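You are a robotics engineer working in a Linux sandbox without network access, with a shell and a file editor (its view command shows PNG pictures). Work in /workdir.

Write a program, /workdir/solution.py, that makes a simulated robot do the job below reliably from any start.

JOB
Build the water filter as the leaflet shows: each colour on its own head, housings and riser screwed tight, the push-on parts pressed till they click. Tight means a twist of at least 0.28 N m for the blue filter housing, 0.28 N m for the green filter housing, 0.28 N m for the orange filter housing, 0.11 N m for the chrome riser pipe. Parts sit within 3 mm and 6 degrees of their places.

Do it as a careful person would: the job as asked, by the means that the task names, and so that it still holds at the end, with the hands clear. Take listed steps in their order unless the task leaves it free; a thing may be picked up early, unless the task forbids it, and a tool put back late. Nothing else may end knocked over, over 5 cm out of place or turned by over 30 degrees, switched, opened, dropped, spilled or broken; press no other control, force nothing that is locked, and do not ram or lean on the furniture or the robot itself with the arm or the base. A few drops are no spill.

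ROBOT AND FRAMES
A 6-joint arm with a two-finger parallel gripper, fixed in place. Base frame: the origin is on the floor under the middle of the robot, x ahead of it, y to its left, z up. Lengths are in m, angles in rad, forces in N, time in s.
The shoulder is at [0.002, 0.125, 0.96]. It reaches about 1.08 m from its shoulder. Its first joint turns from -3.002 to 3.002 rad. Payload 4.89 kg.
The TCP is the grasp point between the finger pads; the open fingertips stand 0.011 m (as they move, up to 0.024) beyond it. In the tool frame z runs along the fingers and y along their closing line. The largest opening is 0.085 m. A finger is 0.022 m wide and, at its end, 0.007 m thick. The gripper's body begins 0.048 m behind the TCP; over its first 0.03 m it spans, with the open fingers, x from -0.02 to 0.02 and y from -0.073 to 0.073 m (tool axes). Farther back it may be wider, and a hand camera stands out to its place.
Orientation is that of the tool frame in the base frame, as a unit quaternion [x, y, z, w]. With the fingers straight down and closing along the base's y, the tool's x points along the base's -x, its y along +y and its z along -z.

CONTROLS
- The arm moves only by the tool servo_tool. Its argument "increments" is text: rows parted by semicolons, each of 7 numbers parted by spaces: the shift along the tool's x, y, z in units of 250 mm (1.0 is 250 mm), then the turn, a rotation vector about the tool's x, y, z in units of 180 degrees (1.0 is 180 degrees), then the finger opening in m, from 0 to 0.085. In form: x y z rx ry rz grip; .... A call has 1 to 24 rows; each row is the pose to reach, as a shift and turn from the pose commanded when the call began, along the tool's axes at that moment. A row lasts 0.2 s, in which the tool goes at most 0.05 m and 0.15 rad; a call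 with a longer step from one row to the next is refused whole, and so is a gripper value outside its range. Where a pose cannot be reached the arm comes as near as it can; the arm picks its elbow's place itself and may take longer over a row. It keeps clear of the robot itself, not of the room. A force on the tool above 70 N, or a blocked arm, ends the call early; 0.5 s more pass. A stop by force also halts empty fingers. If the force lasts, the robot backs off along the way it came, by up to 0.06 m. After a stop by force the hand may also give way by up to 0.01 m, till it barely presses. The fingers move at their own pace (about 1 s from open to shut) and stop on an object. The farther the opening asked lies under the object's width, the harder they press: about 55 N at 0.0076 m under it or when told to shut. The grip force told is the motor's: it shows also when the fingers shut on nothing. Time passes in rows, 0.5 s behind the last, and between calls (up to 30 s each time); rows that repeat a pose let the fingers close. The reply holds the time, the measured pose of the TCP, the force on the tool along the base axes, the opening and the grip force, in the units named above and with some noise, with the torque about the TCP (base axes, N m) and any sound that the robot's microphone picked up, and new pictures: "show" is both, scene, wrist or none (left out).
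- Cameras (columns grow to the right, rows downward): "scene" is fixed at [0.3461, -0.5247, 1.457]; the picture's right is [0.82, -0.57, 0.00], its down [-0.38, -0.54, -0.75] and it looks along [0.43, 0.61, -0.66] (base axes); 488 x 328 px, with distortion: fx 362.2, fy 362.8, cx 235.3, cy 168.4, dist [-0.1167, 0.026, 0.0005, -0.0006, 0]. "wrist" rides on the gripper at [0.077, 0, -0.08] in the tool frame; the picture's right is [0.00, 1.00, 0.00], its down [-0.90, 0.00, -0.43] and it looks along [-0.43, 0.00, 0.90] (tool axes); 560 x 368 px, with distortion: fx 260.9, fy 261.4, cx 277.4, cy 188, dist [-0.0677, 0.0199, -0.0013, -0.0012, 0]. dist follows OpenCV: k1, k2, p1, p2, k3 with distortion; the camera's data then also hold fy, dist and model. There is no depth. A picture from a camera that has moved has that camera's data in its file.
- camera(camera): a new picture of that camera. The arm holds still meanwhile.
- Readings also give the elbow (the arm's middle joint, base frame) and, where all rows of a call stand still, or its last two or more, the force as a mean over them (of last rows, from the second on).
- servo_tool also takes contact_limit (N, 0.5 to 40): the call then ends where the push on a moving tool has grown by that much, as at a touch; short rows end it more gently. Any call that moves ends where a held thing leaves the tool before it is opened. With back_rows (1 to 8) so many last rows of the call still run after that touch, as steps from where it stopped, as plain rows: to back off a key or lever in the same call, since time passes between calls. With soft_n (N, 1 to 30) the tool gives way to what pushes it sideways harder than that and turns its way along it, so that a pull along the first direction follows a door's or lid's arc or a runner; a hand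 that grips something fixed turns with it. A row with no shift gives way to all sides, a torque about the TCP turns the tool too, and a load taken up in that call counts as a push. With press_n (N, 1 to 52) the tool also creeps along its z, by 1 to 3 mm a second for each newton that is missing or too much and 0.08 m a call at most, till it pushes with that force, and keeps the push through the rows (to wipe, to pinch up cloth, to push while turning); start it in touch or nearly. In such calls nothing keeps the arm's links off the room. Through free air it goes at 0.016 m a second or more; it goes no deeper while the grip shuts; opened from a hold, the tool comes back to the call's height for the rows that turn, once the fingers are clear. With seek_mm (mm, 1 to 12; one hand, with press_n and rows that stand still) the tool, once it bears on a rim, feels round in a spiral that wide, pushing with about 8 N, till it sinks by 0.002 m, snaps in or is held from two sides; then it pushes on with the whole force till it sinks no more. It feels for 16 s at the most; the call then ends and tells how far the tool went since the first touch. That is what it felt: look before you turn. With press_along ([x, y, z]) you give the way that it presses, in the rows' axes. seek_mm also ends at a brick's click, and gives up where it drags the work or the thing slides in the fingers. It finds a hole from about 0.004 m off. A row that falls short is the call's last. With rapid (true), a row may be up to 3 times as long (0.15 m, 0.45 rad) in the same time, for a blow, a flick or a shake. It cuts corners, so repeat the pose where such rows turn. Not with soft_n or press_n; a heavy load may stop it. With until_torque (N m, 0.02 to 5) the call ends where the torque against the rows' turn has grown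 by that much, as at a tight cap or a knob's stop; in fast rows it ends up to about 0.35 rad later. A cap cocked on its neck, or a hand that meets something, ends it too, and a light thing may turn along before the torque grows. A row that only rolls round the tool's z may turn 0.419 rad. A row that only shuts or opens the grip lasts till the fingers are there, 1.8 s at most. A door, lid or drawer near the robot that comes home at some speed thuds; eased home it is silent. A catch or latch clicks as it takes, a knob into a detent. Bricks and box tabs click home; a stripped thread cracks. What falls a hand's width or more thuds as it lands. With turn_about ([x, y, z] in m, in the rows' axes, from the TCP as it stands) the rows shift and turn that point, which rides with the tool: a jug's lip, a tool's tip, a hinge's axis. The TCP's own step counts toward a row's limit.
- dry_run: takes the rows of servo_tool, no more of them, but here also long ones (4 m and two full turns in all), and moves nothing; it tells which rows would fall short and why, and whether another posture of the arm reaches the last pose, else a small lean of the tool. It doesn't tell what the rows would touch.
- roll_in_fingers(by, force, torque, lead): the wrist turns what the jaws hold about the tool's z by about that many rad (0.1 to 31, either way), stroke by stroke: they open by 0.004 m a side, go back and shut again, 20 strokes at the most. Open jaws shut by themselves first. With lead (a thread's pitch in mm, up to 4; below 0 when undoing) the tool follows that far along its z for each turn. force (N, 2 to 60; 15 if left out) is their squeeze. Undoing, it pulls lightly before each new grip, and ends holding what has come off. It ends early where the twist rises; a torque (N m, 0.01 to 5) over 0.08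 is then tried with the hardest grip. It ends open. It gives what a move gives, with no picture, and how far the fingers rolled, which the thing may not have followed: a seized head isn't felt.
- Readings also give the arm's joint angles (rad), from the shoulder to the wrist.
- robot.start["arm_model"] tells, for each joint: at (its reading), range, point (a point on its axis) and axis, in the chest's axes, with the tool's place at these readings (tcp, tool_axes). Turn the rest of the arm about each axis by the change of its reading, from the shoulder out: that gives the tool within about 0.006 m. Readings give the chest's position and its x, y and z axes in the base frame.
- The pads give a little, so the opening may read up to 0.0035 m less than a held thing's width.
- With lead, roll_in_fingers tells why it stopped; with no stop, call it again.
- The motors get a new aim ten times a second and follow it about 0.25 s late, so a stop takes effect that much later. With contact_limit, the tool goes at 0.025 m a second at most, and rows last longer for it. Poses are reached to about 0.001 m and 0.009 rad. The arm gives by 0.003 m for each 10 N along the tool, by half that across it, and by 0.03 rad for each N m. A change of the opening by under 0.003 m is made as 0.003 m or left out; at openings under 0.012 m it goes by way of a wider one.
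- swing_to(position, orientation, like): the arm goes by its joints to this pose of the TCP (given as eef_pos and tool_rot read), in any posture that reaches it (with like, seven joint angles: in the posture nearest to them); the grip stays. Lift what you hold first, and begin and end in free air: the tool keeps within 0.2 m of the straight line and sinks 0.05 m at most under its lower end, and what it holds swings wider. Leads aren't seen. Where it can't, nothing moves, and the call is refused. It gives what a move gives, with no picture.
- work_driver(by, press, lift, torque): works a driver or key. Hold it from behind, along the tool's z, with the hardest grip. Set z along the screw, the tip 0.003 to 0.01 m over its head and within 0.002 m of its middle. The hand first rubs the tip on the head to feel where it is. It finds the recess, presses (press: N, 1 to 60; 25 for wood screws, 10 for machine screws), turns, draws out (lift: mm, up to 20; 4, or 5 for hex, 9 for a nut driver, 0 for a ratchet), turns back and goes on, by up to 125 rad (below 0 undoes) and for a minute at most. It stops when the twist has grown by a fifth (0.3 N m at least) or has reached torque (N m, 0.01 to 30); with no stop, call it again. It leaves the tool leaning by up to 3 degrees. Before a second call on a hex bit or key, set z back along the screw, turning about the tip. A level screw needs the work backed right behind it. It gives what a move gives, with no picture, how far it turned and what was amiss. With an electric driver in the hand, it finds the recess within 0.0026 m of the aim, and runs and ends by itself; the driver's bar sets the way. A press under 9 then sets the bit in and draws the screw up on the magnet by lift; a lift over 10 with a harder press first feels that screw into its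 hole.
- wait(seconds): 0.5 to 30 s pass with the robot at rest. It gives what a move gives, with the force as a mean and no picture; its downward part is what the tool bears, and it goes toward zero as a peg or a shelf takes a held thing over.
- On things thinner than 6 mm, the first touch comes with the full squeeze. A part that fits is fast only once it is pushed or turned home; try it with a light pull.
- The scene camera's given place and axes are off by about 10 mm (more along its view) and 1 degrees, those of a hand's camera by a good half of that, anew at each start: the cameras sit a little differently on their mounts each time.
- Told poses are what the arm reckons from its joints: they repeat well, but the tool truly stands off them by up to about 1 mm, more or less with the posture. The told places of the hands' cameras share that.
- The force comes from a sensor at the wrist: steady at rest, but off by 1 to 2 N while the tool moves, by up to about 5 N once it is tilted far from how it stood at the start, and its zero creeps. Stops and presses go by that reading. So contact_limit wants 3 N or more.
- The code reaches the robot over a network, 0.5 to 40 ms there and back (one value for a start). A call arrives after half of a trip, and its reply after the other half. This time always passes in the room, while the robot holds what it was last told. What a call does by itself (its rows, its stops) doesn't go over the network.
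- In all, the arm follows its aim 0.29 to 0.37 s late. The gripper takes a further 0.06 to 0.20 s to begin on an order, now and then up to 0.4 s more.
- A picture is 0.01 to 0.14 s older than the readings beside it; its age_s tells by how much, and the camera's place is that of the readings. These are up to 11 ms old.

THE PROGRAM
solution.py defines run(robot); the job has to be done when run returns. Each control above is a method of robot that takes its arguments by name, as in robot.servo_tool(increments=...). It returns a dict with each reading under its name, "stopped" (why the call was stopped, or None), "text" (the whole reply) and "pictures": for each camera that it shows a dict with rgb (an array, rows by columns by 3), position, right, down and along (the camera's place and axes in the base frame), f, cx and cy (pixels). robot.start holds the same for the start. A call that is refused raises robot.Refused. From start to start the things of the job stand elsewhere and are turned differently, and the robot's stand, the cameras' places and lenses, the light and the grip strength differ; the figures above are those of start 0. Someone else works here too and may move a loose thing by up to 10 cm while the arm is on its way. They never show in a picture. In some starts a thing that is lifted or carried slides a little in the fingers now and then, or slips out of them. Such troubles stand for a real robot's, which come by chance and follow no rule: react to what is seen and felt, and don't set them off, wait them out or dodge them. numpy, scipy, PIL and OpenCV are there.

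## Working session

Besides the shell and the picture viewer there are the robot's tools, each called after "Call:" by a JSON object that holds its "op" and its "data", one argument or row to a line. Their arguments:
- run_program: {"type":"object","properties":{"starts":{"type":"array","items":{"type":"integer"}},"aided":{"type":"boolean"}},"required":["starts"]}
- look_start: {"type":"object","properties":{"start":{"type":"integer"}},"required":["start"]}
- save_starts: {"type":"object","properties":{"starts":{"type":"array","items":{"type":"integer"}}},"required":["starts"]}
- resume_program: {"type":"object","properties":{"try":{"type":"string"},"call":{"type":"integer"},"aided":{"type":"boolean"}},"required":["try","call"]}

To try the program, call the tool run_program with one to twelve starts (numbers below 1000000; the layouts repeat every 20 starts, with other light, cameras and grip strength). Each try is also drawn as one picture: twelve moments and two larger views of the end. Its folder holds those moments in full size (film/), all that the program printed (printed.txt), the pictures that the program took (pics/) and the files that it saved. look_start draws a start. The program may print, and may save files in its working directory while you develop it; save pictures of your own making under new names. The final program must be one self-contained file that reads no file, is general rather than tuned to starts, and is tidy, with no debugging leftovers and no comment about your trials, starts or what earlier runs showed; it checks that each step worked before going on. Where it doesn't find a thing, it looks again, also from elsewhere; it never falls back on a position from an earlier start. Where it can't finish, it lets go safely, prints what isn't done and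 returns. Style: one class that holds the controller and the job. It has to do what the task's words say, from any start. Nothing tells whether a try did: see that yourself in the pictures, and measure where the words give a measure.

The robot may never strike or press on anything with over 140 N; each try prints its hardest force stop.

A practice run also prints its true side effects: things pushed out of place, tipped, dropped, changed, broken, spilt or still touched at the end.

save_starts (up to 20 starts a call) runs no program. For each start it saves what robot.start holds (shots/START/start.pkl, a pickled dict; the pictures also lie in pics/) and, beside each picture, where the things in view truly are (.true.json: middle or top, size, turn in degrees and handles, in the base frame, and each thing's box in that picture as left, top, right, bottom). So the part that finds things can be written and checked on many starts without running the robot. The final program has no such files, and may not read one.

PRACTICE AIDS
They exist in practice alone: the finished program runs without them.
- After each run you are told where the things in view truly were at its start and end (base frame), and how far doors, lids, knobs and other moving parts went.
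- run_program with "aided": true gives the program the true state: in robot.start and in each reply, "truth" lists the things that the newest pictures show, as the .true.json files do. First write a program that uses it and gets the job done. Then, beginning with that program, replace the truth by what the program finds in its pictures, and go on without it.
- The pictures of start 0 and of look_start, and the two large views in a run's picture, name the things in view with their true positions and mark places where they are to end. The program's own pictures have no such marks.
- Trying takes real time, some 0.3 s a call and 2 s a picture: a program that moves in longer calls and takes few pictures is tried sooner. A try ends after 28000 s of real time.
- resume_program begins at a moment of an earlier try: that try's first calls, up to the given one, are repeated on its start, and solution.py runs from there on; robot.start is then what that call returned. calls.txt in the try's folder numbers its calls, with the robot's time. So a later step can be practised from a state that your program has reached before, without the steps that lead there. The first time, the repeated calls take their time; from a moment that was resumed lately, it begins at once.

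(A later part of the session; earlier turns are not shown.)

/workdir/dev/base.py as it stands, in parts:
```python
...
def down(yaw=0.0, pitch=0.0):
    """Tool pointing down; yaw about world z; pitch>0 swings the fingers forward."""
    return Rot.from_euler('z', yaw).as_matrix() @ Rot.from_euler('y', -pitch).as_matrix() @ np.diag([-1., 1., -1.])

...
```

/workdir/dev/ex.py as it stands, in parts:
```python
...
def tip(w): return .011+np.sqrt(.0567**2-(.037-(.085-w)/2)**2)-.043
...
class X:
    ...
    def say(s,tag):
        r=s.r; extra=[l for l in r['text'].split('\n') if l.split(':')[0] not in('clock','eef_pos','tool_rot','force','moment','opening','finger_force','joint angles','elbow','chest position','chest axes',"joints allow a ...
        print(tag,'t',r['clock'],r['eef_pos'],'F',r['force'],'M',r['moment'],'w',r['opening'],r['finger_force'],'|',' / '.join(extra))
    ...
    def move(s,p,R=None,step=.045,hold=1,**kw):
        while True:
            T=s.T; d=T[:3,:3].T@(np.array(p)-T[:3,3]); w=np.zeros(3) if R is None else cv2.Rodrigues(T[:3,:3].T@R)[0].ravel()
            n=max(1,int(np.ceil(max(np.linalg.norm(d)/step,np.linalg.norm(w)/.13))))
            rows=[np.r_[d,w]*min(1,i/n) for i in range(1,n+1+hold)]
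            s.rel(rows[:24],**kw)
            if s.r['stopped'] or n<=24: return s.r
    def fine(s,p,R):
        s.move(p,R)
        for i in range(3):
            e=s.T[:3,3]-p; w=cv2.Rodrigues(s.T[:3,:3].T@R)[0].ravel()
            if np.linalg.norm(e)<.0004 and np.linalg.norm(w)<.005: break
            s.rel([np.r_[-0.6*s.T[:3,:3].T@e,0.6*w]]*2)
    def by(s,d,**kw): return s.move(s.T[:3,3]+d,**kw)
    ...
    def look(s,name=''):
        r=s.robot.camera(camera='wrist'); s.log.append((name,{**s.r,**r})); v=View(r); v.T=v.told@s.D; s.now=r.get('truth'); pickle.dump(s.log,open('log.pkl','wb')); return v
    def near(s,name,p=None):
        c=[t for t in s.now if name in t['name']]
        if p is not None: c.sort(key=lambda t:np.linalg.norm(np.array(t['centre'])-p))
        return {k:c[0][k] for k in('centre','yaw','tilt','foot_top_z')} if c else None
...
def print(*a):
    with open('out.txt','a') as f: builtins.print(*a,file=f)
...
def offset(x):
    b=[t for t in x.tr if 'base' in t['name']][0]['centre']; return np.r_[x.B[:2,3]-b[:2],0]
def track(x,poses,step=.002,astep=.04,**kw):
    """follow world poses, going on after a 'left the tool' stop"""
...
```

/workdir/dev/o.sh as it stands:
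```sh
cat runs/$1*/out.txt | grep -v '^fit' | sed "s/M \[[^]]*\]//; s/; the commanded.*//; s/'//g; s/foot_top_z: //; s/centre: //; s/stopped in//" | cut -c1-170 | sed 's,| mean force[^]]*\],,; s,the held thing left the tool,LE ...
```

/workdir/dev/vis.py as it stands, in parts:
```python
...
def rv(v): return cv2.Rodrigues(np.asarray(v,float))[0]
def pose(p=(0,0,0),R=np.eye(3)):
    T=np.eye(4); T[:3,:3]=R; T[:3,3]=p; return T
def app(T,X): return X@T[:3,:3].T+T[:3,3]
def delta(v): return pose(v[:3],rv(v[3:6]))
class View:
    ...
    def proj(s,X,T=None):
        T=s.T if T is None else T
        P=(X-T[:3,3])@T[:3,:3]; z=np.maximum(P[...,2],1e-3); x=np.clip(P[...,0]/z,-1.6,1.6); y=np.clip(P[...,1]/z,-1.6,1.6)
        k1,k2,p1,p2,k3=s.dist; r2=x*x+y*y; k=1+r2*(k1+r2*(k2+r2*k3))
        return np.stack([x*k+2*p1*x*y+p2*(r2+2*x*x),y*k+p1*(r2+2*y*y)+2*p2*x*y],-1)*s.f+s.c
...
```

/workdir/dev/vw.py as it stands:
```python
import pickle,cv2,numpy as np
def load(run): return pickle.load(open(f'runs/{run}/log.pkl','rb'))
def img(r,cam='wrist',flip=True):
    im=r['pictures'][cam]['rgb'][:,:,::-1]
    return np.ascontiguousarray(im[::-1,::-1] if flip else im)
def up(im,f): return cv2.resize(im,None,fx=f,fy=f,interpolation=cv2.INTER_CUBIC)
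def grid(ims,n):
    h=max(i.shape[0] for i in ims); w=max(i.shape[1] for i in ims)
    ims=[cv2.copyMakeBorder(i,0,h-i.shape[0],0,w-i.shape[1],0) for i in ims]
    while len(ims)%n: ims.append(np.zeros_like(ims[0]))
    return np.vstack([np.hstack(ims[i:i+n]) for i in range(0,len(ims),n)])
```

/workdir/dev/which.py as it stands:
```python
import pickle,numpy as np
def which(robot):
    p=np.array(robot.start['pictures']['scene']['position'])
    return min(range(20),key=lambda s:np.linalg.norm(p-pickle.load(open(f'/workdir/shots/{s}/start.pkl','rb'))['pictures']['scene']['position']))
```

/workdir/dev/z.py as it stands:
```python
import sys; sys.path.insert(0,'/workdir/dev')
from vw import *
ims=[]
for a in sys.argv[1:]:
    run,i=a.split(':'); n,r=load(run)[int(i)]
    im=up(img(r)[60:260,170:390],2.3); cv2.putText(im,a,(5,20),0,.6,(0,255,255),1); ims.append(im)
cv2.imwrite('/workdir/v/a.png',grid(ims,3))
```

Call:
{"op": "run_program", "data": {
  "starts": [0,1,2,3],
  "aided": true
}}

```text
start 0: the program ran to its end; ended at 54 s after 51 calls; force stops 0; side effects: none; picture: runs/016_start0/film.png
truly, at the start (base frame, m): water filter base middle [0.799, 0.202, 0.759], turned -94.0 degrees; black sealing ring middle [0.68, -0.034, 0.75], turned -90.0 degrees; black sealing ring middle [0.68, -0.11, 0.75], turned -90.0 degrees; black sealing ring middle [0.68, -0.186, 0.75], turned -90.0 degrees; sediment cartridge middle [0.674, 0.459, 0.754], turned 100.0 degrees; blue filter housing middle [0.787, 0.557, 0.793], turned -87.0 degrees; red vent cap middle [0.685, 0.062, 0.737], turned -149.0 degrees; carbon cartridge middle [0.679, 0.627, 0.775], turned -87.0 degrees; green filter housing middle [0.791, 0.478, 0.793], turned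 -87.0 degrees; red vent cap middle [0.752, -0.082, 0.744], turned -90.0 degrees; mineral cartridge middle [0.683, 0.551, 0.775], turned -87.0 degrees; orange filter housing middle [0.782, 0.636, 0.793], turned -87.0 degrees; red vent cap middle [0.827, -0.218, 0.744], turned 8.0 degrees; chrome riser pipe middle [0.84, -0.04, 0.801], turned -90.0 degrees; chrome swivel spout middle [0.816, -0.11, 0.772], turned -90.0 degrees; grey inlet elbow middle [0.749, -0.129, 0.745], turned -98.0 degrees
truly, at the end (base frame, m): water filter base middle [0.799, 0.202, 0.759], turned -94.0 degrees; black sealing ring middle [0.669, -0.033, 0.75], turned -91.0 degrees; black sealing ring middle [0.674, -0.107, 0.749], turned -104.0 degrees; black sealing ring middle [0.668, -0.184, 0.75], turned -91.0 degrees; sediment cartridge middle [0.674, 0.459, 0.754], turned 100.0 degrees; blue filter housing middle [0.787, 0.557, 0.793], turned -87.0 degrees; carbon cartridge middle [0.679, 0.627, 0.775], turned -87.0 degrees; green filter housing middle [0.791, 0.478, 0.793], turned -87.0 degrees; red vent cap middle [0.752, -0.082, 0.744], turned -90.0 degrees; mineral cartridge middle [0.683, 0.551, 0.775], turned -87.0 degrees; orange filter housing middle [0.782, 0.636, 0.793], turned -87.0 degrees; red vent cap middle [0.826, -0.217, 0.744], turned 7.0 degrees; chrome riser pipe middle [0.84, -0.04, 0.801], turned -90.0 degrees; chrome swivel spout middle [0.816, -0.11, 0.772], turned -90.0 degrees; grey inlet elbow middle [0.749, -0.129, 0.745], turned -99.0 degrees; black flow knob middle [0.868, -0.18, 0.747], turned -52.0 degrees

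start 1: the program ran to its end; ended at 48 s after 49 calls; force stops 0; side effects: none; picture: runs/016_start1/film.png
truly, at the start (base frame, m): water filter base middle [0.68, 0.15, 0.759], turned -90.0 degrees; black sealing ring middle [0.575, -0.083, 0.75], turned -89.0 degrees; black sealing ring middle [0.576, -0.159, 0.75], turned -89.0 degrees; black sealing ring middle [0.577, -0.235, 0.75], turned -89.0 degrees; sediment cartridge middle [0.576, 0.272, 0.747], turned -121.0 degrees; blue filter housing middle [0.692, 0.489, 0.793], turned -81.0 degrees; red vent cap middle [0.569, 0.028, 0.737], turned -151.0 degrees; carbon cartridge middle [0.577, 0.548, 0.775], turned -81.0 degrees; green filter housing middle [0.704, 0.411, 0.793], turned -81.0 degrees; red vent cap middle [0.648, -0.13, 0.744], turned -89.0 degrees; mineral cartridge middle [0.589, 0.473, 0.775], turned -81.0 degrees; orange filter housing middle [0.68, 0.567, 0.793], turned -81.0 degrees; red vent cap middle [0.648, -0.182, 0.744], turned -89.0 degrees; chrome riser pipe middle [0.735, -0.087, 0.801], turned -89.0 degrees; chrome swivel spout middle [0.679, -0.107, 0.745], turned 126.0 degrees; grey inlet elbow middle [0.768, -0.235, 0.745], turned -44.0 degrees
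truly, at the end (base frame, m): water filter base middle [0.68, 0.15, 0.759], turned -90.0 degrees; black sealing ring middle [0.566, -0.082, 0.75], turned -91.0 degrees; black sealing ring middle [0.563, -0.159, 0.75], turned -89.0 degrees; black sealing ring middle [0.567, -0.235, 0.75], turned -89.0 degrees; sediment cartridge middle [0.576, 0.272, 0.747], turned -121.0 degrees; blue filter housing middle [0.692, 0.489, 0.793], turned -81.0 degrees; red vent cap middle [0.569, 0.028, 0.737], turned -151.0 degrees; carbon cartridge middle [0.577, 0.548, 0.775], turned -81.0 degrees; green filter housing middle [0.704, 0.411, 0.793], turned -81.0 degrees; red vent cap middle [0.646, -0.13, 0.744], turned -89.0 degrees; mineral cartridge middle [0.589, 0.473, 0.775], turned -81.0 degrees; orange filter housing middle [0.68, 0.567, 0.793], turned -81.0 degrees; red vent cap middle [0.647, -0.182, 0.744], turned -89.0 degrees; chrome riser pipe middle [0.733, -0.086, 0.801], turned -89.0 degrees; chrome swivel spout middle [0.678, -0.107, 0.746], turned 126.0 degrees; grey inlet elbow middle [0.767, -0.234, 0.745], turned -43.0 degrees

start 2: the program ran to its end; ended at 53 s after 49 calls; force stops 0; side effects: none; picture: runs/016_start2/film.png
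truly, at the start (base frame, m): water filter base middle [0.73, 0.25, 0.759], turned -90.0 degrees; black sealing ring middle [0.613, 0.021, 0.75], turned -90.0 degrees; black sealing ring middle [0.612, -0.055, 0.75], turned -90.0 degrees; black sealing ring middle [0.612, -0.131, 0.75], turned -90.0 degrees; sediment cartridge middle [0.606, 0.404, 0.747], turned 154.0 degrees; blue filter housing middle [0.746, 0.576, 0.793], turned -100.0 degrees; red vent cap middle [0.83, 0.098, 0.737], turned 100.0 degrees; carbon cartridge middle [0.657, 0.669, 0.775], turned -100.0 degrees; green filter housing middle [0.732, 0.498, 0.793], turned -100.0 degrees; red vent cap middle [0.747, -0.123, 0.744], turned 176.0 degrees; mineral cartridge middle [0.644, 0.594, 0.775], turned -100.0 degrees; orange filter housing middle [0.76, 0.654, 0.793], turned -100.0 degrees; red vent cap middle [0.747, -0.157, 0.744], turned 0.0 degrees; chrome riser pipe middle [0.773, 0.015, 0.801], turned -90.0 degrees; chrome swivel spout middle [0.797, -0.064, 0.749], turned 71.0 degrees; grey inlet elbow middle [0.799, -0.141, 0.745], turned -43.0 degrees
truly, at the end (base frame, m): water filter base middle [0.73, 0.25, 0.759], turned -90.0 degrees; black sealing ring middle [0.601, 0.02, 0.75], turned -89.0 degrees; black sealing ring middle [0.605, -0.056, 0.749], turned -90.0 degrees; black sealing ring middle [0.601, -0.131, 0.75], turned -90.0 degrees; sediment cartridge middle [0.606, 0.404, 0.747], turned 154.0 degrees; blue filter housing middle [0.746, 0.576, 0.793], turned -100.0 degrees; red vent cap middle [0.83, 0.098, 0.737], turned 100.0 degrees; carbon cartridge middle [0.657, 0.669, 0.775], turned -100.0 degrees; green filter housing middle [0.732, 0.498, 0.793], turned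 -100.0 degrees; red vent cap middle [0.747, -0.123, 0.744], turned 176.0 degrees; mineral cartridge middle [0.644, 0.594, 0.775], turned -100.0 degrees; orange filter housing middle [0.76, 0.654, 0.793], turned -100.0 degrees; red vent cap middle [0.747, -0.157, 0.744], turned 0.0 degrees; chrome riser pipe middle [0.772, 0.015, 0.801], turned -90.0 degrees; chrome swivel spout middle [0.797, -0.064, 0.749], turned 70.0 degrees; grey inlet elbow middle [0.799, -0.141, 0.745], turned -43.0 degrees

start 3: the program ran to its end; ended at 51 s after 49 calls; force stops 0; side effects: none; picture: runs/016_start3/film.png
truly, at the start (base frame, m): water filter base middle [0.819, 0.208, 0.759], turned -87.0 degrees; black sealing ring middle [0.668, -0.045, 0.75], turned -84.0 degrees; black sealing ring middle [0.675, -0.12, 0.75], turned -84.0 degrees; black sealing ring middle [0.683, -0.196, 0.75], turned -84.0 degrees; sediment cartridge middle [0.748, 0.442, 0.754], turned -76.0 degrees; blue filter housing middle [0.795, 0.55, 0.793], turned -80.0 degrees; red vent cap middle [0.76, -0.05, 0.744], turned 66.0 degrees; carbon cartridge middle [0.68, 0.607, 0.775], turned -80.0 degrees; green filter housing middle [0.809, 0.473, 0.793], turned -80.0 degrees; red vent cap middle [0.728, -0.129, 0.744], turned 11.0 degrees; mineral cartridge middle [0.693, 0.533, 0.775], turned -80.0 degrees; orange filter housing middle [0.782, 0.628, 0.793], turned -80.0 degrees; red vent cap middle [0.844, -0.143, 0.744], turned -110.0 degrees; chrome riser pipe middle [0.828, -0.035, 0.801], turned -84.0 degrees; chrome swivel spout middle [0.801, -0.094, 0.749], turned 168.0 degrees; grey inlet elbow middle [0.834, -0.18, 0.751], turned -84.0 degrees
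truly, at the end (base frame, m): water filter base middle [0.819, 0.208, 0.759], turned -87.0 degrees; black sealing ring middle [0.658, -0.045, 0.749], turned -85.0 degrees; black sealing ring middle [0.664, -0.121, 0.749], turned -89.0 degrees; black sealing ring middle [0.675, -0.197, 0.749], turned -81.0 degrees; sediment cartridge middle [0.748, 0.442, 0.754], turned -76.0 degrees; blue filter housing middle [0.795, 0.55, 0.793], turned -80.0 degrees; red vent cap middle [0.759, -0.051, 0.744], turned 66.0 degrees; carbon cartridge middle [0.68, 0.607, 0.775], turned -80.0 degrees; green filter housing middle [0.809, 0.473, 0.793], turned -80.0 degrees; red vent cap middle [0.727, -0.13, 0.744], turned 10.0 degrees; mineral cartridge middle [0.693, 0.533, 0.775], turned -80.0 degrees; orange filter housing middle [0.782, 0.628, 0.793], turned -80.0 degrees; red vent cap middle [0.842, -0.144, 0.744], turned -111.0 degrees; chrome riser pipe middle [0.827, -0.036, 0.801], turned -85.0 degrees; chrome swivel spout middle [0.799, -0.095, 0.749], turned 170.0 degrees; grey inlet elbow middle [0.832, -0.182, 0.751], turned -85.0 degrees
```

```bash
cd /workdir; sh dev/o.sh 016 | sed 's/\[0\.[0-9]*, [^]]*\] F/F/'
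```

```text
== (2.3, 7, 1, 18, 12)
grip F [-0.5, -0.5, 0.5] w 0.0543 20.7 [0. 1. 1.] 1
up F [1.2, -0.9, 1.0] w 0.0543 20.9 | [0. 0. 3.] 7
side F [2.5, -1.4, 3.1] w 0.0543 21.2 | [-12. 0. 1.] 17
away F [0.1, -0.5, 0.5] w 0.0645 0.1 | [-12. 0. 0.] 24
== (5, 0, 5, 0, 12)
grip F [0.0, 0.0, 0.1] w 0.0543 20.3 [0. 1. 1.] 1
up F [0.3, -0.3, 0.0] w 0.0495 0.5 | row 4: LEFT [0. 1. 5.] 1
side F [0.0, 0.3, -0.2] w 0.0525 10.8 | [-7. 1. 4.] 6
away F [0.4, -0.8, -0.4] w 0.0645 0.0 | [-6. 3. -1.] 24
== (3.5, 8, 3.5, 8, 12)
grip F [-0.3, 0.2, 2.4] w 0.0543 21.1 [0. 1. 1.] 1
up F [-0.2, -0.4, -0.2] w 0.0543 20.8 | [0. 1. 4.] 8
side F [0.8, 0.2, 1.0] w 0.0543 20.9 | [-12. 1. 4.] 8
away F [0.3, 0.2, 0.1] w 0.0645 0.0 | [-12. 1. 0.] 25
== (5, 0, 5, 0, 12)
grip F [0.2, -0.1, 0.2] w 0.0544 17.6 [0. 0. 1.] 0
up F [-0.1, -0.6, -0.5] w 0.0517 5.7 | row 4: LEFT [0. 0. 4.] 2
side F [0.8, 0.1, 1.7] w 0.0541 15.9 | [-10. 1. 4.] 6
away F [-0.2, -0.6, -0.4] w 0.0639 0.0 | [-10. 1. 0.] 25
== (3.5, 8, 3.5, 8, 12)
grip F [-0.1, -0.2, 0.1] w 0.0544 17.9 [0. 1. 1.] 0
up F [0.3, 0.0, 0.0] w 0.0544 17.5 | [0. 1. 4.] 8
side F [0.3, 0.3, 0.2] w 0.0544 18.1 | [-12. 1. 4.] 8
away F [0.0, -0.2, -0.2] w 0.0644 0.1 | [-12. 1. 0.] 25
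== (3, 9, 3, 15, 9)
grip F [0.2, 0.2, 0.8] w 0.0544 17.7 [0. 1. 1.] 1
up F [-0.6, 0.0, 0.3] w 0.0544 18.0 | [1. 1. 4.] 9
side F [0.6, 0.4, 0.3] w 0.0544 17.9 | [-9. 1. 3.] 14
away F [0.6, -0.1, 0.2] w 0.0644 0.1 | [-9. 1. 0.] 24
== (3.5, 8, 3.5, 8, 12)
grip F [-0.5, 0.3, 3.2] w 0.0545 20.5 [-1. -1. 1.] 1
up F [0.3, -1.0, 0.5] w 0.0545 20.3 | [-1. -1. 4.] 8
side F [0.8, -1.0, 0.9] w 0.0545 20.2 | [-13. -1. 4.] 8
away F [0.4, -0.6, 0.4] w 0.0644 0.1 | [-12. -1. 0.] 25
== (3, 9, 3, 15, 9)
grip F [0.2, 0.0, 1.1] w 0.0545 19.6 [0. 0. 0.] 0
up F [0.0, -0.8, 1.4] w 0.0545 19.4 | [1. 0. 4.] 9
side F [0.5, -1.4, 0.4] w 0.0545 19.8 | [-8. -1. 4.] 14
away F [0.1, -1.7, -0.3] w 0.0644 0.1 | [-7. -1. -1.] 24
== (2.3, 7, 1, 18, 12)
grip F [-0.3, -1.1, 0.2] w 0.0545 20.0 [0. 0. 1.] 0
up F [0.5, -1.0, -0.1] w 0.0545 20.9 | [0. 0. 4.] 7
side F [1.2, -1.7, 0.3] w 0.0545 20.3 | [-11. 1. 3.] 18
away F [0.6, -2.2, -0.5] w 0.0644 0.1 | [-11. 0. 0.] 25
== (3, 9, 3, 15, 9)
grip F [0.7, 0.3, 0.6] w 0.0539 16.3 [0. 0. 1.] 0
up F [-1.1, 0.6, 0.7] w 0.0539 15.9 | [0. 0. 4.] 9
side F [0.1, -0.4, -0.2] w 0.0539 15.9 | [-9. 0. 3.] 14
away F [-0.6, -0.1, -0.9] w 0.064 0.0 | [-8. 0. -1.] 24
== (2.3, 7, 1, 18, 12)
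grip F [0.3, 0.4, 0.4] w 0.0539 16.8 [0. 0. 1.] 0
up F [0.1, 0.1, -1.1] w 0.0539 17.0 | [0. 0. 4.] 7
side F [0.6, 0.3, -0.7] w 0.0539 17.0 | [-12. 0. 2.] 18
away F [0.3, 0.0, -1.2] w 0.064 0.1 | [-12. 0. 0.] 25
== (5, 0, 5, 0, 12)
grip F [0.9, 0.0, 0.2] w 0.0539 16.9 [0. 0. 1.] 0
up F [0.8, 0.2, -0.5] w 0.0514 2.9 | row 4: LEFT [0. 0. 4.] 4
side F [1.0, 0.9, -0.5] w 0.0532 11.7 | [-11. 0. 4.] 6
away F [0.5, 1.2, -0.4] w 0.0644 0.0 | [-8. -1. -1.] 24
```

```bash
cd /workdir
cat >> dev/ex.py <<'E'
def ringfit(views,T0,reaches=(14,8,4,2,2),prior=(.01,.01,.01,.3,.3,1e-3)):
    a=np.arange(72)*np.pi/36; C=np.c_[np.cos(a),np.sin(a),0*a]*.02515; Tn=np.c_[-np.sin(a),np.cos(a),0*a]
    x=np.zeros(6); pr=1/np.array(prior)**2
    for reach in reaches:
        T=T0@delta(x); obs=[]
        for v in views:
            P=app(T,C); uv=v.proj(P); t=v.proj(app(T,C+1e-4*Tn))-uv; t/=np.linalg.norm(t,axis=1)[:,None]; n=np.c_[-t[:,1],t[:,0]]
            hw=v.f[0]*.002/((P-v.T[:3,3])@v.T[:3,2]); s=np.arange(-reach,reach+.01,.25); g=np.log(v.im.max(2)+15)
            def at(k):
                q=uv[:,None]+n[:,None]*(s[None]+k[:,None])[...,None]; return ndimage.map_coordinates(g,[q[...,1],q[...,0]],order=1,mode='nearest')
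            l=at(-hw-1)-at(-hw+1); r=at(hw+1)-at(hw-1)
            sc=np.sqrt(np.clip(l,0,9)*np.clip(r,0,9))*np.exp(-.5*(s/reach)**2); j=sc.argmax(1)
            obs.append((v,uv+n*s[j][:,None],n,np.clip(sc.max(1)/.3-.2,0,1)))
        res=lambda x:np.concatenate([((v.proj(app(T0@delta(x),C))-e)*n).sum(1) for v,e,n,w in obs])
        W=np.concatenate([o[-1] for o in obs]); r=res(x); J=np.array([(res(x+1e-5*d)-r)/1e-5 for d in np.eye(6)]).T; dx=np.zeros(6)
        for k in range(8):
            rr=r+J@dx; w=W/(1+(rr/(.25*reach))**2); dx=-np.linalg.solve((J.T*w)@J+np.diag(pr),(J.T*w)@r+pr*x)
        x=x+dx
    T=T0@delta(x); print('   ringfit',np.round(1000*T[:3,3],1),np.round(T[:3,2],3),'tilt %.1f'%np.degrees(np.arccos(T[2,2])),'inl %.2f'%np.mean(W*(abs(rr)<1))); return T
def turn(a,b):
    c=np.cross(a,b); s=np.linalg.norm(c); return rv(c/max(s,1e-9)*np.arctan2(s,a@b))
E
cat > solution.py <<'E'
import sys; sys.path.insert(0,'/workdir/dev')
from ex import *
from which import which
V=[(0,4,0),(10,3,0),(0,4,10),(10,3,8)]
def run(robot):
    S=which(robot); x=X(robot,S); off=offset(x)
    rings=sorted([t['centre'] for t in x.tr if 'ring' in t['name']],key=lambda c:-c[1])
    for k,c in enumerate(rings):
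        ln,s,droop=v=V[(S+k)%4]; print('==',v)
        x.grip=.064; x.move([*x.T[:2,3],.95]); x.move([*c[:2],.95],down()); x.move([*c[:2],.82]); v=x.look()
        c=np.array(x.near('ring',c)['centre']); print('   true',c+off); p=ringfit([v],pose(c+off),prior=(.01,.01,.0003,.01,.01,.01))[:3,3]
        def st(tag,p): x.say(tag); v=x.look(tag); t=x.near('ring',p); print('      ',np.array(t['centre'])+off,t['tilt']); return v
        x.fine(np.r_[p[:2],.743+tip(.054)],down()); x.g(.05,3)
        H=np.linalg.inv(pose(p))@x.T
        at=lambda d,h,a:pose(p+[-d/1000,0,h/1000],rv([0,-np.radians(a),0]))@H
        track(x,[at(0,3.3,9),at(11,3,14)]); x.g(.064,2); x.by(.04*Z); v1=x.look()
        x.grip=.03; x.move([p[0]+.01,p[1],.82],down(-np.pi/2)); v2=st('away',p)
        P=ringfit([v1,v2],pose(p+[-.011,0,0],rv([0,-.43,0])))
        n=P[:3,2]; e=Z-n*n[2]; e/=np.linalg.norm(e); q=P[:3,3]+.0239*e
        h=np.r_[e[:2],0]/np.linalg.norm(e[:2]); th=-np.radians(ln)
        z=-np.sin(th)*h-np.cos(th)*Z; y=np.cos(th)*h-np.sin(th)*Z; R=np.c_[np.cross(y,z),y,z]
        g=q+(s/1000-tip(.005))*z; x.grip=.015; x.fine(g-.015*z,R); x.move(g,R,contact_limit=4); x.say('down'); x.g(0,2); st('grip',p)
        H=np.linalg.inv(x.T)@P; x.by(.03*Z,step=.01); v=st('lift',p); P=ringfit([v],x.T@H); H=np.linalg.inv(x.T)@P
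        G=app(x.B,np.array([(-.092,-.009,.074)[k],.016,.015]))
        Rr=rv(np.cross(h,Z)*np.radians(droop)); R=Rr@turn(P[:3,2],Z)@x.T[:3,:3]
        x.move([*x.T[:2,3],.92]); x.move([*G[:2],.92],R)
        low=min((R@(np.array([a,b,tip(.005)])-H[:3,3]))[2] for a in(-.011,.011) for b in(-.0026,-.0096))
        g=G-R@H[:3,3]+(.0007-low)*Z; x.fine(g+.02*Z,R); v=st('hover',G); ringfit([v],x.T@H); print('   G',G,low)
        x.fine(g,R); st('place',G); x.g(.012,2); st('open',G); x.by(.03*Z); v=st('away',G)
E
```

```text
(no output)
```

Call:
{"op": "run_program", "data": {
  "starts": [0,1],
  "aided": true
}}

```text
start 0: the program crashed; ended at 31 s after 24 calls; force stops 0; side effects: wf seal0 is still touched; picture: runs/017_start0/film.png
truly, at the start (base frame, m): water filter base middle [0.799, 0.202, 0.759], turned -94.0 degrees; black sealing ring middle [0.68, -0.034, 0.75], turned -90.0 degrees; black sealing ring middle [0.68, -0.11, 0.75], turned -90.0 degrees; black sealing ring middle [0.68, -0.186, 0.75], turned -90.0 degrees; sediment cartridge middle [0.674, 0.459, 0.754], turned 100.0 degrees; blue filter housing middle [0.787, 0.557, 0.793], turned -87.0 degrees; red vent cap middle [0.685, 0.062, 0.737], turned -149.0 degrees; carbon cartridge middle [0.679, 0.627, 0.775], turned -87.0 degrees; green filter housing middle [0.791, 0.478, 0.793], turned -87.0 degrees; red vent cap middle [0.752, -0.082, 0.744], turned -90.0 degrees; mineral cartridge middle [0.683, 0.551, 0.775], turned -87.0 degrees; orange filter housing middle [0.782, 0.636, 0.793], turned -87.0 degrees; red vent cap middle [0.827, -0.218, 0.744], turned 8.0 degrees; chrome riser pipe middle [0.84, -0.04, 0.801], turned -90.0 degrees; chrome swivel spout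 middle [0.816, -0.11, 0.772], turned -90.0 degrees; grey inlet elbow middle [0.749, -0.129, 0.745], turned -98.0 degrees
truly, at the end (base frame, m): water filter base middle [0.799, 0.202, 0.759], turned -94.0 degrees; black sealing ring middle [0.789, 0.283, 0.876], turned -91.0 degrees; black sealing ring middle [0.68, -0.11, 0.75], turned -90.0 degrees; black sealing ring middle [0.68, -0.186, 0.75], turned -90.0 degrees; sediment cartridge middle [0.674, 0.459, 0.754], turned 100.0 degrees; blue filter housing middle [0.787, 0.557, 0.793], turned -87.0 degrees; red vent cap middle [0.685, 0.062, 0.737], turned -149.0 degrees; green filter housing middle [0.791, 0.478, 0.793], turned -87.0 degrees; red vent cap middle [0.752, -0.082, 0.744], turned -90.0 degrees; red vent cap middle [0.827, -0.218, 0.744], turned 7.0 degrees; chrome riser pipe middle [0.84, -0.04, 0.801], turned -90.0 degrees; chrome swivel spout middle [0.816, -0.11, 0.772], turned -90.0 degrees; grey inlet elbow middle [0.749, -0.129, 0.745], turned -98.0 degrees; black flow knob middle [0.868, -0.18, 0.747], turned -52.0 degrees; water filter leaflet middle [1.058, 0.113, 0.863], turned -72.0 degrees; grey housing tray middle [0.735, 0.554, 0.737], turned -87.0 degrees
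Traceback (most recent call last):
  File "solution.py", line 28, in run
    g=G-R@H[:3,3]+(.0007-low)*Z; x.fine(g+.02*Z,R); v=st('hover',G); ringfit([v],x.T@H); print('   G',G,low)
                                 ~~~~~~^^^^^^^^^^^
  File "/workdir/dev/ex.py", line 41, in fine
    s.rel([np.r_[-0.6*s.T[:3,:3].T@e,0.6*w]]*2)
    ~~~~~^^^^^^^^^^^^^^^^^^^^^^^^^^^^^^^^^^^^^^
  File "/workdir/dev/ex.py", line 28, in rel
    return s.call('servo_tool',increments='; '.join(' '.join('%.6f'%v for v in [*(np.array(r[:3])/.25),*(np.array(r[3:6])/np.pi),s.grip]) for r in rows),**kw)
           ~~~~~~^^^^^^^^^^^^^^^^^^^^^^^^^^^^^^^^^^^^^^^^^^^^^^^^^^^^^^^^^^^^^^^^^^^^^^^^^^^^^^^^^^^^^^^^^^^^^^^^^^^^^^^^^^^^^^^^^^^^^^^^^^^^^^^^^^^^^^^^^^^^^
  File "/workdir/dev/ex.py", line 23, in call
    s.r=getattr(s.robot,name)(**kw); return s.r
        ~~~~~~~~~~~~~~~~~~~~~^^^^^^
Refused: row 1 steps farther than a row can; nothing moved

start 1: the program ran to its end; ended at 125 s after 109 calls; force stops 0; side effects: none; picture: runs/017_start1/film.png
truly, at the start (base frame, m): water filter base middle [0.68, 0.15, 0.759], turned -90.0 degrees; black sealing ring middle [0.575, -0.083, 0.75], turned -89.0 degrees; black sealing ring middle [0.576, -0.159, 0.75], turned -89.0 degrees; black sealing ring middle [0.577, -0.235, 0.75], turned -89.0 degrees; sediment cartridge middle [0.576, 0.272, 0.747], turned -121.0 degrees; blue filter housing middle [0.692, 0.489, 0.793], turned -81.0 degrees; red vent cap middle [0.569, 0.028, 0.737], turned -151.0 degrees; carbon cartridge middle [0.577, 0.548, 0.775], turned -81.0 degrees; green filter housing middle [0.704, 0.411, 0.793], turned -81.0 degrees; red vent cap middle [0.648, -0.13, 0.744], turned -89.0 degrees;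 mineral cartridge middle [0.589, 0.473, 0.775], turned -81.0 degrees; orange filter housing middle [0.68, 0.567, 0.793], turned -81.0 degrees; red vent cap middle [0.648, -0.182, 0.744], turned -89.0 degrees; chrome riser pipe middle [0.735, -0.087, 0.801], turned -89.0 degrees; chrome swivel spout middle [0.679, -0.107, 0.745], turned 126.0 degrees; grey inlet elbow middle [0.768, -0.235, 0.745], turned -44.0 degrees
truly, at the end (base frame, m): water filter base middle [0.68, 0.15, 0.759], turned -90.0 degrees; black sealing ring middle [0.695, 0.242, 0.774], turned -94.0 degrees; black sealing ring middle [0.696, 0.159, 0.773], turned -91.0 degrees; black sealing ring middle [0.696, 0.075, 0.774], turned -93.0 degrees; sediment cartridge middle [0.576, 0.272, 0.747], turned -121.0 degrees; blue filter housing middle [0.692, 0.489, 0.793], turned -81.0 degrees; red vent cap middle [0.569, 0.028, 0.737], turned -151.0 degrees; carbon cartridge middle [0.577, 0.548, 0.775], turned -81.0 degrees; green filter housing middle [0.704, 0.411, 0.793], turned -81.0 degrees; mineral cartridge middle [0.589, 0.473, 0.775], turned -81.0 degrees; orange filter housing middle [0.68, 0.567, 0.793], turned -81.0 degrees; chrome riser pipe middle [0.735, -0.086, 0.801], turned -89.0 degrees; chrome swivel spout middle [0.679, -0.107, 0.746], turned 126.0 degrees; grey inlet elbow middle [0.768, -0.235, 0.745], turned -44.0 degrees; beige fittings tray middle [0.656, -0.157, 0.741], turned -89.0 degrees; water filter leaflet middle [0.998, 0.077, 0.863], turned -80.0 degrees
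```

```bash
cd /workdir; sh dev/o.sh 017 | sed 's/\[0\.[0-9]*, [^]]*\] F/F/'; python3 dev/z.py 017_start0:{2,3,4,6,7,8,15,16,17}
```

```text
== (0, 4, 0) true [ 0.681 -0.0335 0.75 ] ringfit [681.6 -33.9 750.2] [-0.011 0.001 1. ] tilt 0.6 inl 1.00
away F [-0.1, -0.7, -0.2] w 0.0303 0.1 | [ 0.67 -0.0325 0.75 ] 25 ringfit [670.7 -33.2 749.9] [-0.413 0.033 0.91 ] tilt 24.5 inl 0.97
down F [0.4, 0.1, -0.2] w 0.0153 0.1 | 
grip F [0.3, 0.3, 0.0] w 0.0063 53.8 [ 0.671 -0.0325 0.75 ] 24
lift F [0.4, -0.4, 0.0] w 0.0063 53.7 | [ 0.671 -0.0325 0.78 ] 24 ringfit [672. -32.8 781.2] [-0.408 0.043 0.912] tilt 24.2 inl 0.84
== (10, 3, 0) true [ 0.5744 -0.0819 0.75 ] ringfit [574.6 -81.8 750. ] [-0.004 0.001 1. ] tilt 0.3 inl 0.98
away F [-0.4, 0.1, -0.3] w 0.0304 0.0 | [ 0.5634 -0.0809 0.75 ] 25 ringfit [563.6 -80.5 749.4] [-0.421 0.038 0.906] tilt 25.0 inl 0.91
down F [0.4, -0.1, 0.3] w 0.0151 0.0 | 
grip F [0.4, -0.1, 0.2] w 0.006 44.5 [ 0.5614 -0.0799 0.752 ] 19
lift F [0.1, -0.1, 0.0] w 0.006 44.1 | [ 0.5614 -0.0799 0.782 ] 19 ringfit [562. -79. 782.] [-0.325 0.044 0.945] tilt 19.1 inl 0.85
hover F [-0.4, -0.4, -0.3] w 0.006 44.2 | [0.6944 0.2431 0.801 ] 0 ringfit [695. 243.1 801.3] [ 0.003 -0.005 1. ] tilt 0.4 inl 0.87 G [0.6951 0.2432 0.7769] -0.003431129539286795
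place F [-0.3, -0.3, 0.4] w 0.006 44.2 | [0.6944 0.2431 0.78 ] 0
open F [-0.4, -0.5, 0.4] w 0.0121 0.0 [0.6944 0.2431 0.774 ] 9
away F [-0.2, -0.5, -0.2] w 0.0121 0.1 | [0.6944 0.2431 0.774 ] 9
== (0, 4, 10) true [ 0.5754 -0.1579 0.75 ] ringfit [ 575.6 -157.3 750. ] [-0.004 -0. 1. ] tilt 0.2 inl 1.00
away F [0.0, -0.2, -0.1] w 0.0304 0.0 | [ 0.5654 -0.1559 0.75 ] 25 ringfit [ 565.4 -155.6 749.3] [-0.419 0.061 0.906] tilt 25.1 inl 0.92
down F [-0.2, -0.5, 0.6] w 0.0151 0.0 | 
grip F [-0.1, -0.3, 0.6] w 0.0068 44.4 [ 0.5644 -0.1549 0.75 ] 23
lift F [-0.2, -0.3, -0.6] w 0.0065 44.9 | [ 0.5644 -0.1549 0.78 ] 23 ringfit [ 564.6 -154.1 781.2] [-0.394 0.073 0.916] tilt 23.6 inl 0.85
hover F [-0.5, -0.7, -0.3] w 0.0065 44.5 | [0.6944 0.1601 0.797 ] 10 ringfit [694.8 160.6 797.8] [-0.168 0.028 0.985] tilt 9.8 inl 0.86 G [0.6954 0.1602 0.7769] -0.0006951031090643421
place F [-0.8, -0.6, 0.0] w 0.0065 44.1 | [0.6944 0.1601 0.777 ] 10
open F [-0.6, -0.5, -0.3] w 0.0121 0.0 [0.6954 0.1601 0.773 ] 15
away F [-0.5, -0.7, -0.6] w 0.0121 0.2 | [0.6954 0.1601 0.773 ] 15
== (10, 3, 8) true [ 0.5764 -0.2329 0.75 ] ringfit [ 576.8 -233.1 750. ] [-0.005 -0. 1. ] tilt 0.3 inl 1.00
away F [-0.4, -0.3, -0.2] w 0.0304 0.0 | [ 0.5664 -0.2329 0.75 ] 25 ringfit [ 565.9 -232.1 749.4] [-0.419 0.033 0.907] tilt 24.9 inl 0.93
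down F [0.2, 0.2, 0.7] w 0.0151 0.1 | 
grip F [0.2, 0.4, 0.8] w 0.0056 44.0 [ 0.5634 -0.2309 0.751 ] 20
lift F [-0.1, 0.1, -0.3] w 0.0056 44.5 | [ 0.5634 -0.2309 0.781 ] 20 ringfit [ 564. -230.6 781. ] [-0.337 0.077 0.938] tilt 20.2 inl 0.86
hover F [-0.3, 0.2, 0.2] w 0.0056 43.7 | [0.6954 0.0761 0.797 ] 9 ringfit [695.7 76.7 797. ] [-0.148 0.015 0.989] tilt 8.6 inl 0.84 G [0.6956 0.0772 0.7769] 0.0002595915768349245
place F [0.0, -0.3, 0.1] w 0.0056 43.7 | [0.6954 0.0761 0.776 ] 8
open F [-0.2, -0.1, 0.3] w 0.0121 0.1 [0.6954 0.0761 0.774 ] 8
away F [-0.5, 0.1, -0.1] w 0.0121 0.1 | [0.6954 0.0761 0.774 ] 8Traceback (most recent call last):
  File "/workdir/dev/z.py", line 5, in <module>
    run,i=a.split(':'); n,r=load(run)[int(i)]
                            ~~~~~~~~~^^^^^^^^
IndexError: list index out of range
```

View /workdir/v/a.png

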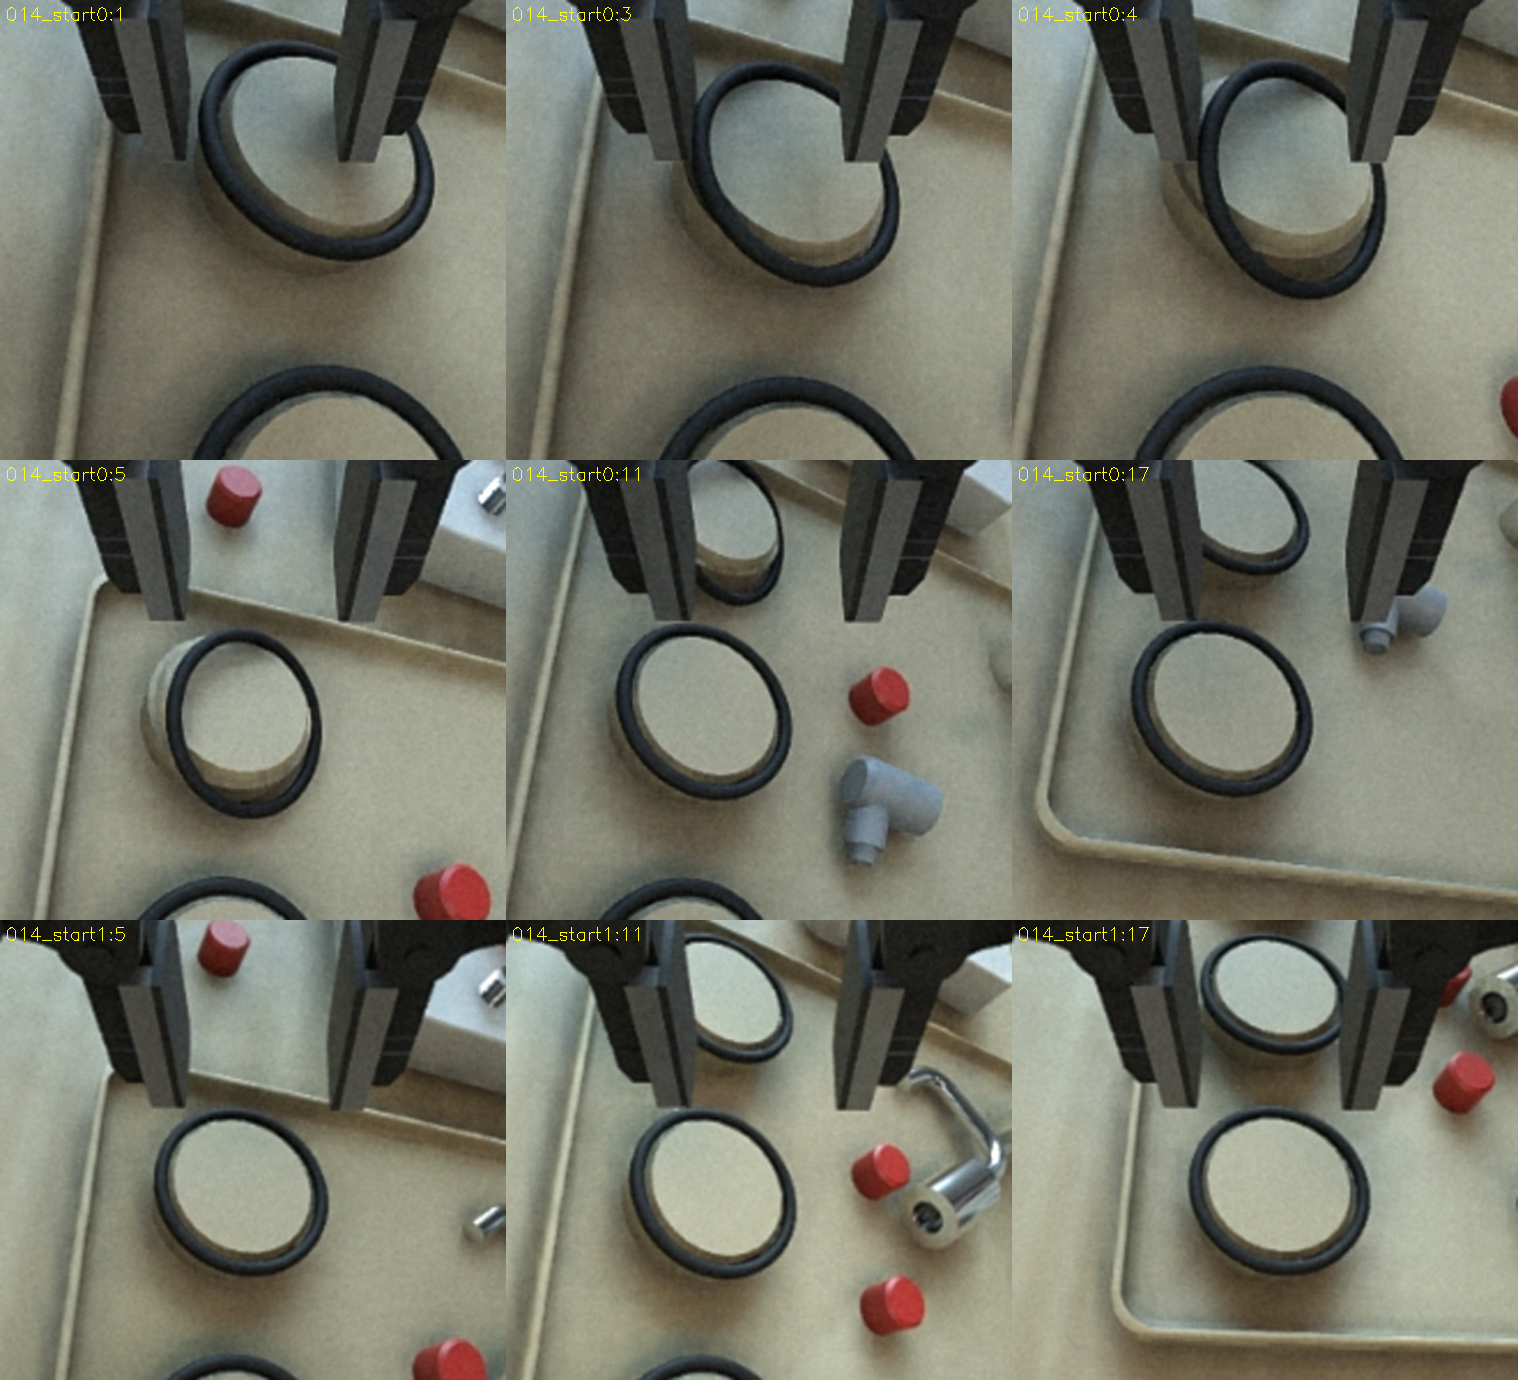

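```bash
cd /workdir
cat > solution.py <<'E'
import sys; sys.path.insert(0,'/workdir/dev')
from ex import *
def run(robot):
    x=X(robot,1); off=offset(x)
    def st(tag,p): x.say(tag); v=x.look(tag); t=x.near('ring',p); print('      ',np.array(t['centre'])+off,t['tilt']); return v
    for k in range(3):
        G=app(x.B,np.array([(-.092,-.009,.074)[k],.016,0])); w=(.048,.049,.048)[k]; x.grip=w
        x.move([*x.T[:2,3],.86]); x.move([*G[:2],.86],down()); v=st('see',G); P=ringfit([v],pose(G+.011*Z))
        yaw=np.arctan2(P[1,2],P[0,2])+np.pi/2*(k<2); yaw=(yaw+np.pi/2)%np.pi-np.pi/2
        R=down(yaw); x.fine(G+(.020+tip(w))*Z,R)
        for h in (.014,.011,.008,.005,.003,.002):
            x.move(G+(h+tip(w))*Z,R,contact_limit=25); st('h %.1f %.1f'%(h*1000,1000*(x.T[2,3]-G[2]-tip(w))),G)
            if x.r['stopped']: break
        x.move([*G[:2],.84]); v=st('see',G)
E
```

```text
(no output)
```

Call:
{"op": "resume_program", "data": {
  "try": "017_start1",
  "call": 109,
  "aided": true
}}

```text
start 1: the program ran to its end; ended at 182 s after 63 calls; force stops 0; side effects: none; picture: runs/018_start1/film.png
truly, at the start (base frame, m): water filter base middle [0.68, 0.15, 0.759], turned -90.0 degrees; black sealing ring middle [0.575, -0.083, 0.75], turned -89.0 degrees; black sealing ring middle [0.576, -0.159, 0.75], turned -89.0 degrees; black sealing ring middle [0.577, -0.235, 0.75], turned -89.0 degrees; sediment cartridge middle [0.576, 0.272, 0.747], turned -121.0 degrees; blue filter housing middle [0.692, 0.489, 0.793], turned -81.0 degrees; red vent cap middle [0.569, 0.028, 0.737], turned -151.0 degrees; carbon cartridge middle [0.577, 0.548, 0.775], turned -81.0 degrees; green filter housing middle [0.704, 0.411, 0.793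], turned -81.0 degrees; red vent cap middle [0.648, -0.13, 0.744], turned -89.0 degrees; mineral cartridge middle [0.589, 0.473, 0.775], turned -81.0 degrees; orange filter housing middle [0.68, 0.567, 0.793], turned -81.0 degrees; red vent cap middle [0.648, -0.182, 0.744], turned -89.0 degrees; chrome riser pipe middle [0.735, -0.087, 0.801], turned -89.0 degrees; chrome swivel spout middle [0.679, -0.107, 0.745], turned 126.0 degrees; grey inlet elbow middle [0.768, -0.235, 0.745], turned -44.0 degrees
truly, at the end (base frame, m): water filter base middle [0.673, 0.149, 0.759], turned -89.0 degrees; black sealing ring middle [0.687, 0.241, 0.77], turned -92.0 degrees; black sealing ring middle [0.688, 0.159, 0.773], turned -90.0 degrees; black sealing ring middle [0.691, 0.075, 0.769], turned -90.0 degrees; sediment cartridge middle [0.576, 0.272, 0.747], turned -121.0 degrees; blue filter housing middle [0.692, 0.489, 0.793], turned -81.0 degrees; red vent cap middle [0.569, 0.028, 0.737], turned -151.0 degrees; carbon cartridge middle [0.577, 0.548, 0.775], turned -81.0 degrees; green filter housing middle [0.704, 0.411, 0.793], turned -81.0 degrees; red vent cap middle [0.648, -0.13, 0.744], turned -89.0 degrees; mineral cartridge middle [0.589, 0.473, 0.775], turned -81.0 degrees; orange filter housing middle [0.68, 0.567, 0.793], turned -81.0 degrees; chrome riser pipe middle [0.735, -0.086, 0.801], turned -89.0 degrees; chrome swivel spout middle [0.679, -0.107, 0.746], turned 126.0 degrees; grey inlet elbow middle [0.768, -0.235, 0.745], turned -44.0 degrees; black flow knob middle [0.678, -0.227, 0.747], turned 149.0 degrees
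```

```bash
cd /workdir; sh dev/o.sh 018 | sed 's/\[0\.[0-9]*, [^]]*\] F/F/'
```

```text
see F [-0.3, -0.3, 0.0] w 0.0479 0.2 | [0.6944 0.2431 0.774 ] 9 ringfit [694.9 243.7 773.3] [-0.142 0.04 0.989] tilt 8.5 inl 0.99
h 14.0 16.5 F [0.5, 0.3, 6.2] w 0.0485 0.9 | [0.6944 0.2431 0.774 ] 8
h 11.0 14.8 F [3.2, 0.4, 13.1] w 0.0491 4.2 | [0.6944 0.2431 0.773 ] 8
h 8.0 13.4 F [8.1, -2.4, 23.1] w 0.0503 9.1 | [0.6944 0.2431 0.773 ] 7
h 5.0 10.0 F [12.9, -4.9, 30.9] w 0.0512 12.6 | [0.6944 0.2431 0.772 ] 2
h 3.0 9.1 F [17.1, -7.8, 41.9] w 0.052 22.2 | [0.6954 0.2431 0.771 ] 4
h 2.0 8.2 F [25.4, -7.3, 51.4] w 0.0536 25.0 | [0.6954 0.2431 0.77 ] 4
see F [-0.8, -0.6, -0.2] w 0.0473 0.1 | row 3: LEFT [0.6874 0.2441 0.77 ] 4
see F [-0.5, -0.1, -0.1] w 0.0503 0.1 | [0.6904 0.1611 0.773 ] 15 ringfit [689.9 161.7 773.1] [-0.235 -0.001 0.972] tilt 13.6 inl 1.00
h 14.0 13.9 F [-0.5, 0.0, 0.2] w 0.0503 0.0 | [0.6904 0.1611 0.773 ] 15
h 11.0 12.6 F [-1.5, -0.1, 3.5] w 0.0503 0.9 | [0.6904 0.1611 0.773 ] 15
h 8.0 12.1 F [-5.7, 0.1, 13.9] w 0.0491 5.2 | [0.6904 0.1611 0.773 ] 15
h 5.0 11.7 F [-9.8, 0.7, 29.0] w 0.0503 9.8 | [0.6904 0.1611 0.773 ] 15
h 3.0 8.9 F [-24.1, 0.0, 44.5] w 0.0544 21.5 | [0.6894 0.1611 0.773 ] 15
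h 2.0 10.6 F [-22.9, 0.9, 60.7] w 0.0544 23.4 | [0.6894 0.1611 0.773 ] 15
see F [-0.4, -0.3, -0.4] w 0.0491 0.0 | [0.6894 0.1611 0.773 ] 15
see F [-0.1, 0.3, -0.2] w 0.0491 0.0 | [0.6934 0.0781 0.774 ] 8 ringfit [693.1 77.9 774.3] [-0.126 0.034 0.991] tilt 7.5 inl 1.00
h 14.0 15.0 F [-0.1, -0.2, 0.2] w 0.0491 0.0 | [0.6934 0.0781 0.774 ] 8
h 11.0 13.1 F [-2.0, 0.1, 5.1] w 0.0491 1.0 | [0.6934 0.0781 0.773 ] 6
h 8.0 9.5 F [0.3, 2.2, 8.0] w 0.0488 4.7 | [0.6934 0.0781 0.772 ] 6
h 5.0 7.3 F [2.7, 4.5, 11.5] w 0.0491 5.4 | [0.6934 0.0781 0.771 ] 9
h 3.0 4.2 F [3.3, 6.3, 14.4] w 0.0496 7.5 | [0.6934 0.0781 0.769 ] 12
h 2.0 3.7 F [5.2, 6.3, 17.8] w 0.05 9.6 | [0.6934 0.0781 0.769 ] 11
see F [-0.4, -0.1, -0.1] w 0.0479 0.0 | row 3: LEFT [0.6904 0.0761 0.769 ] 11
```

```bash
cd /workdir; python3 dev/z.py 018_start1:{0,2,6,7,8,11,16,20,23}
```

```text
(no output)
```

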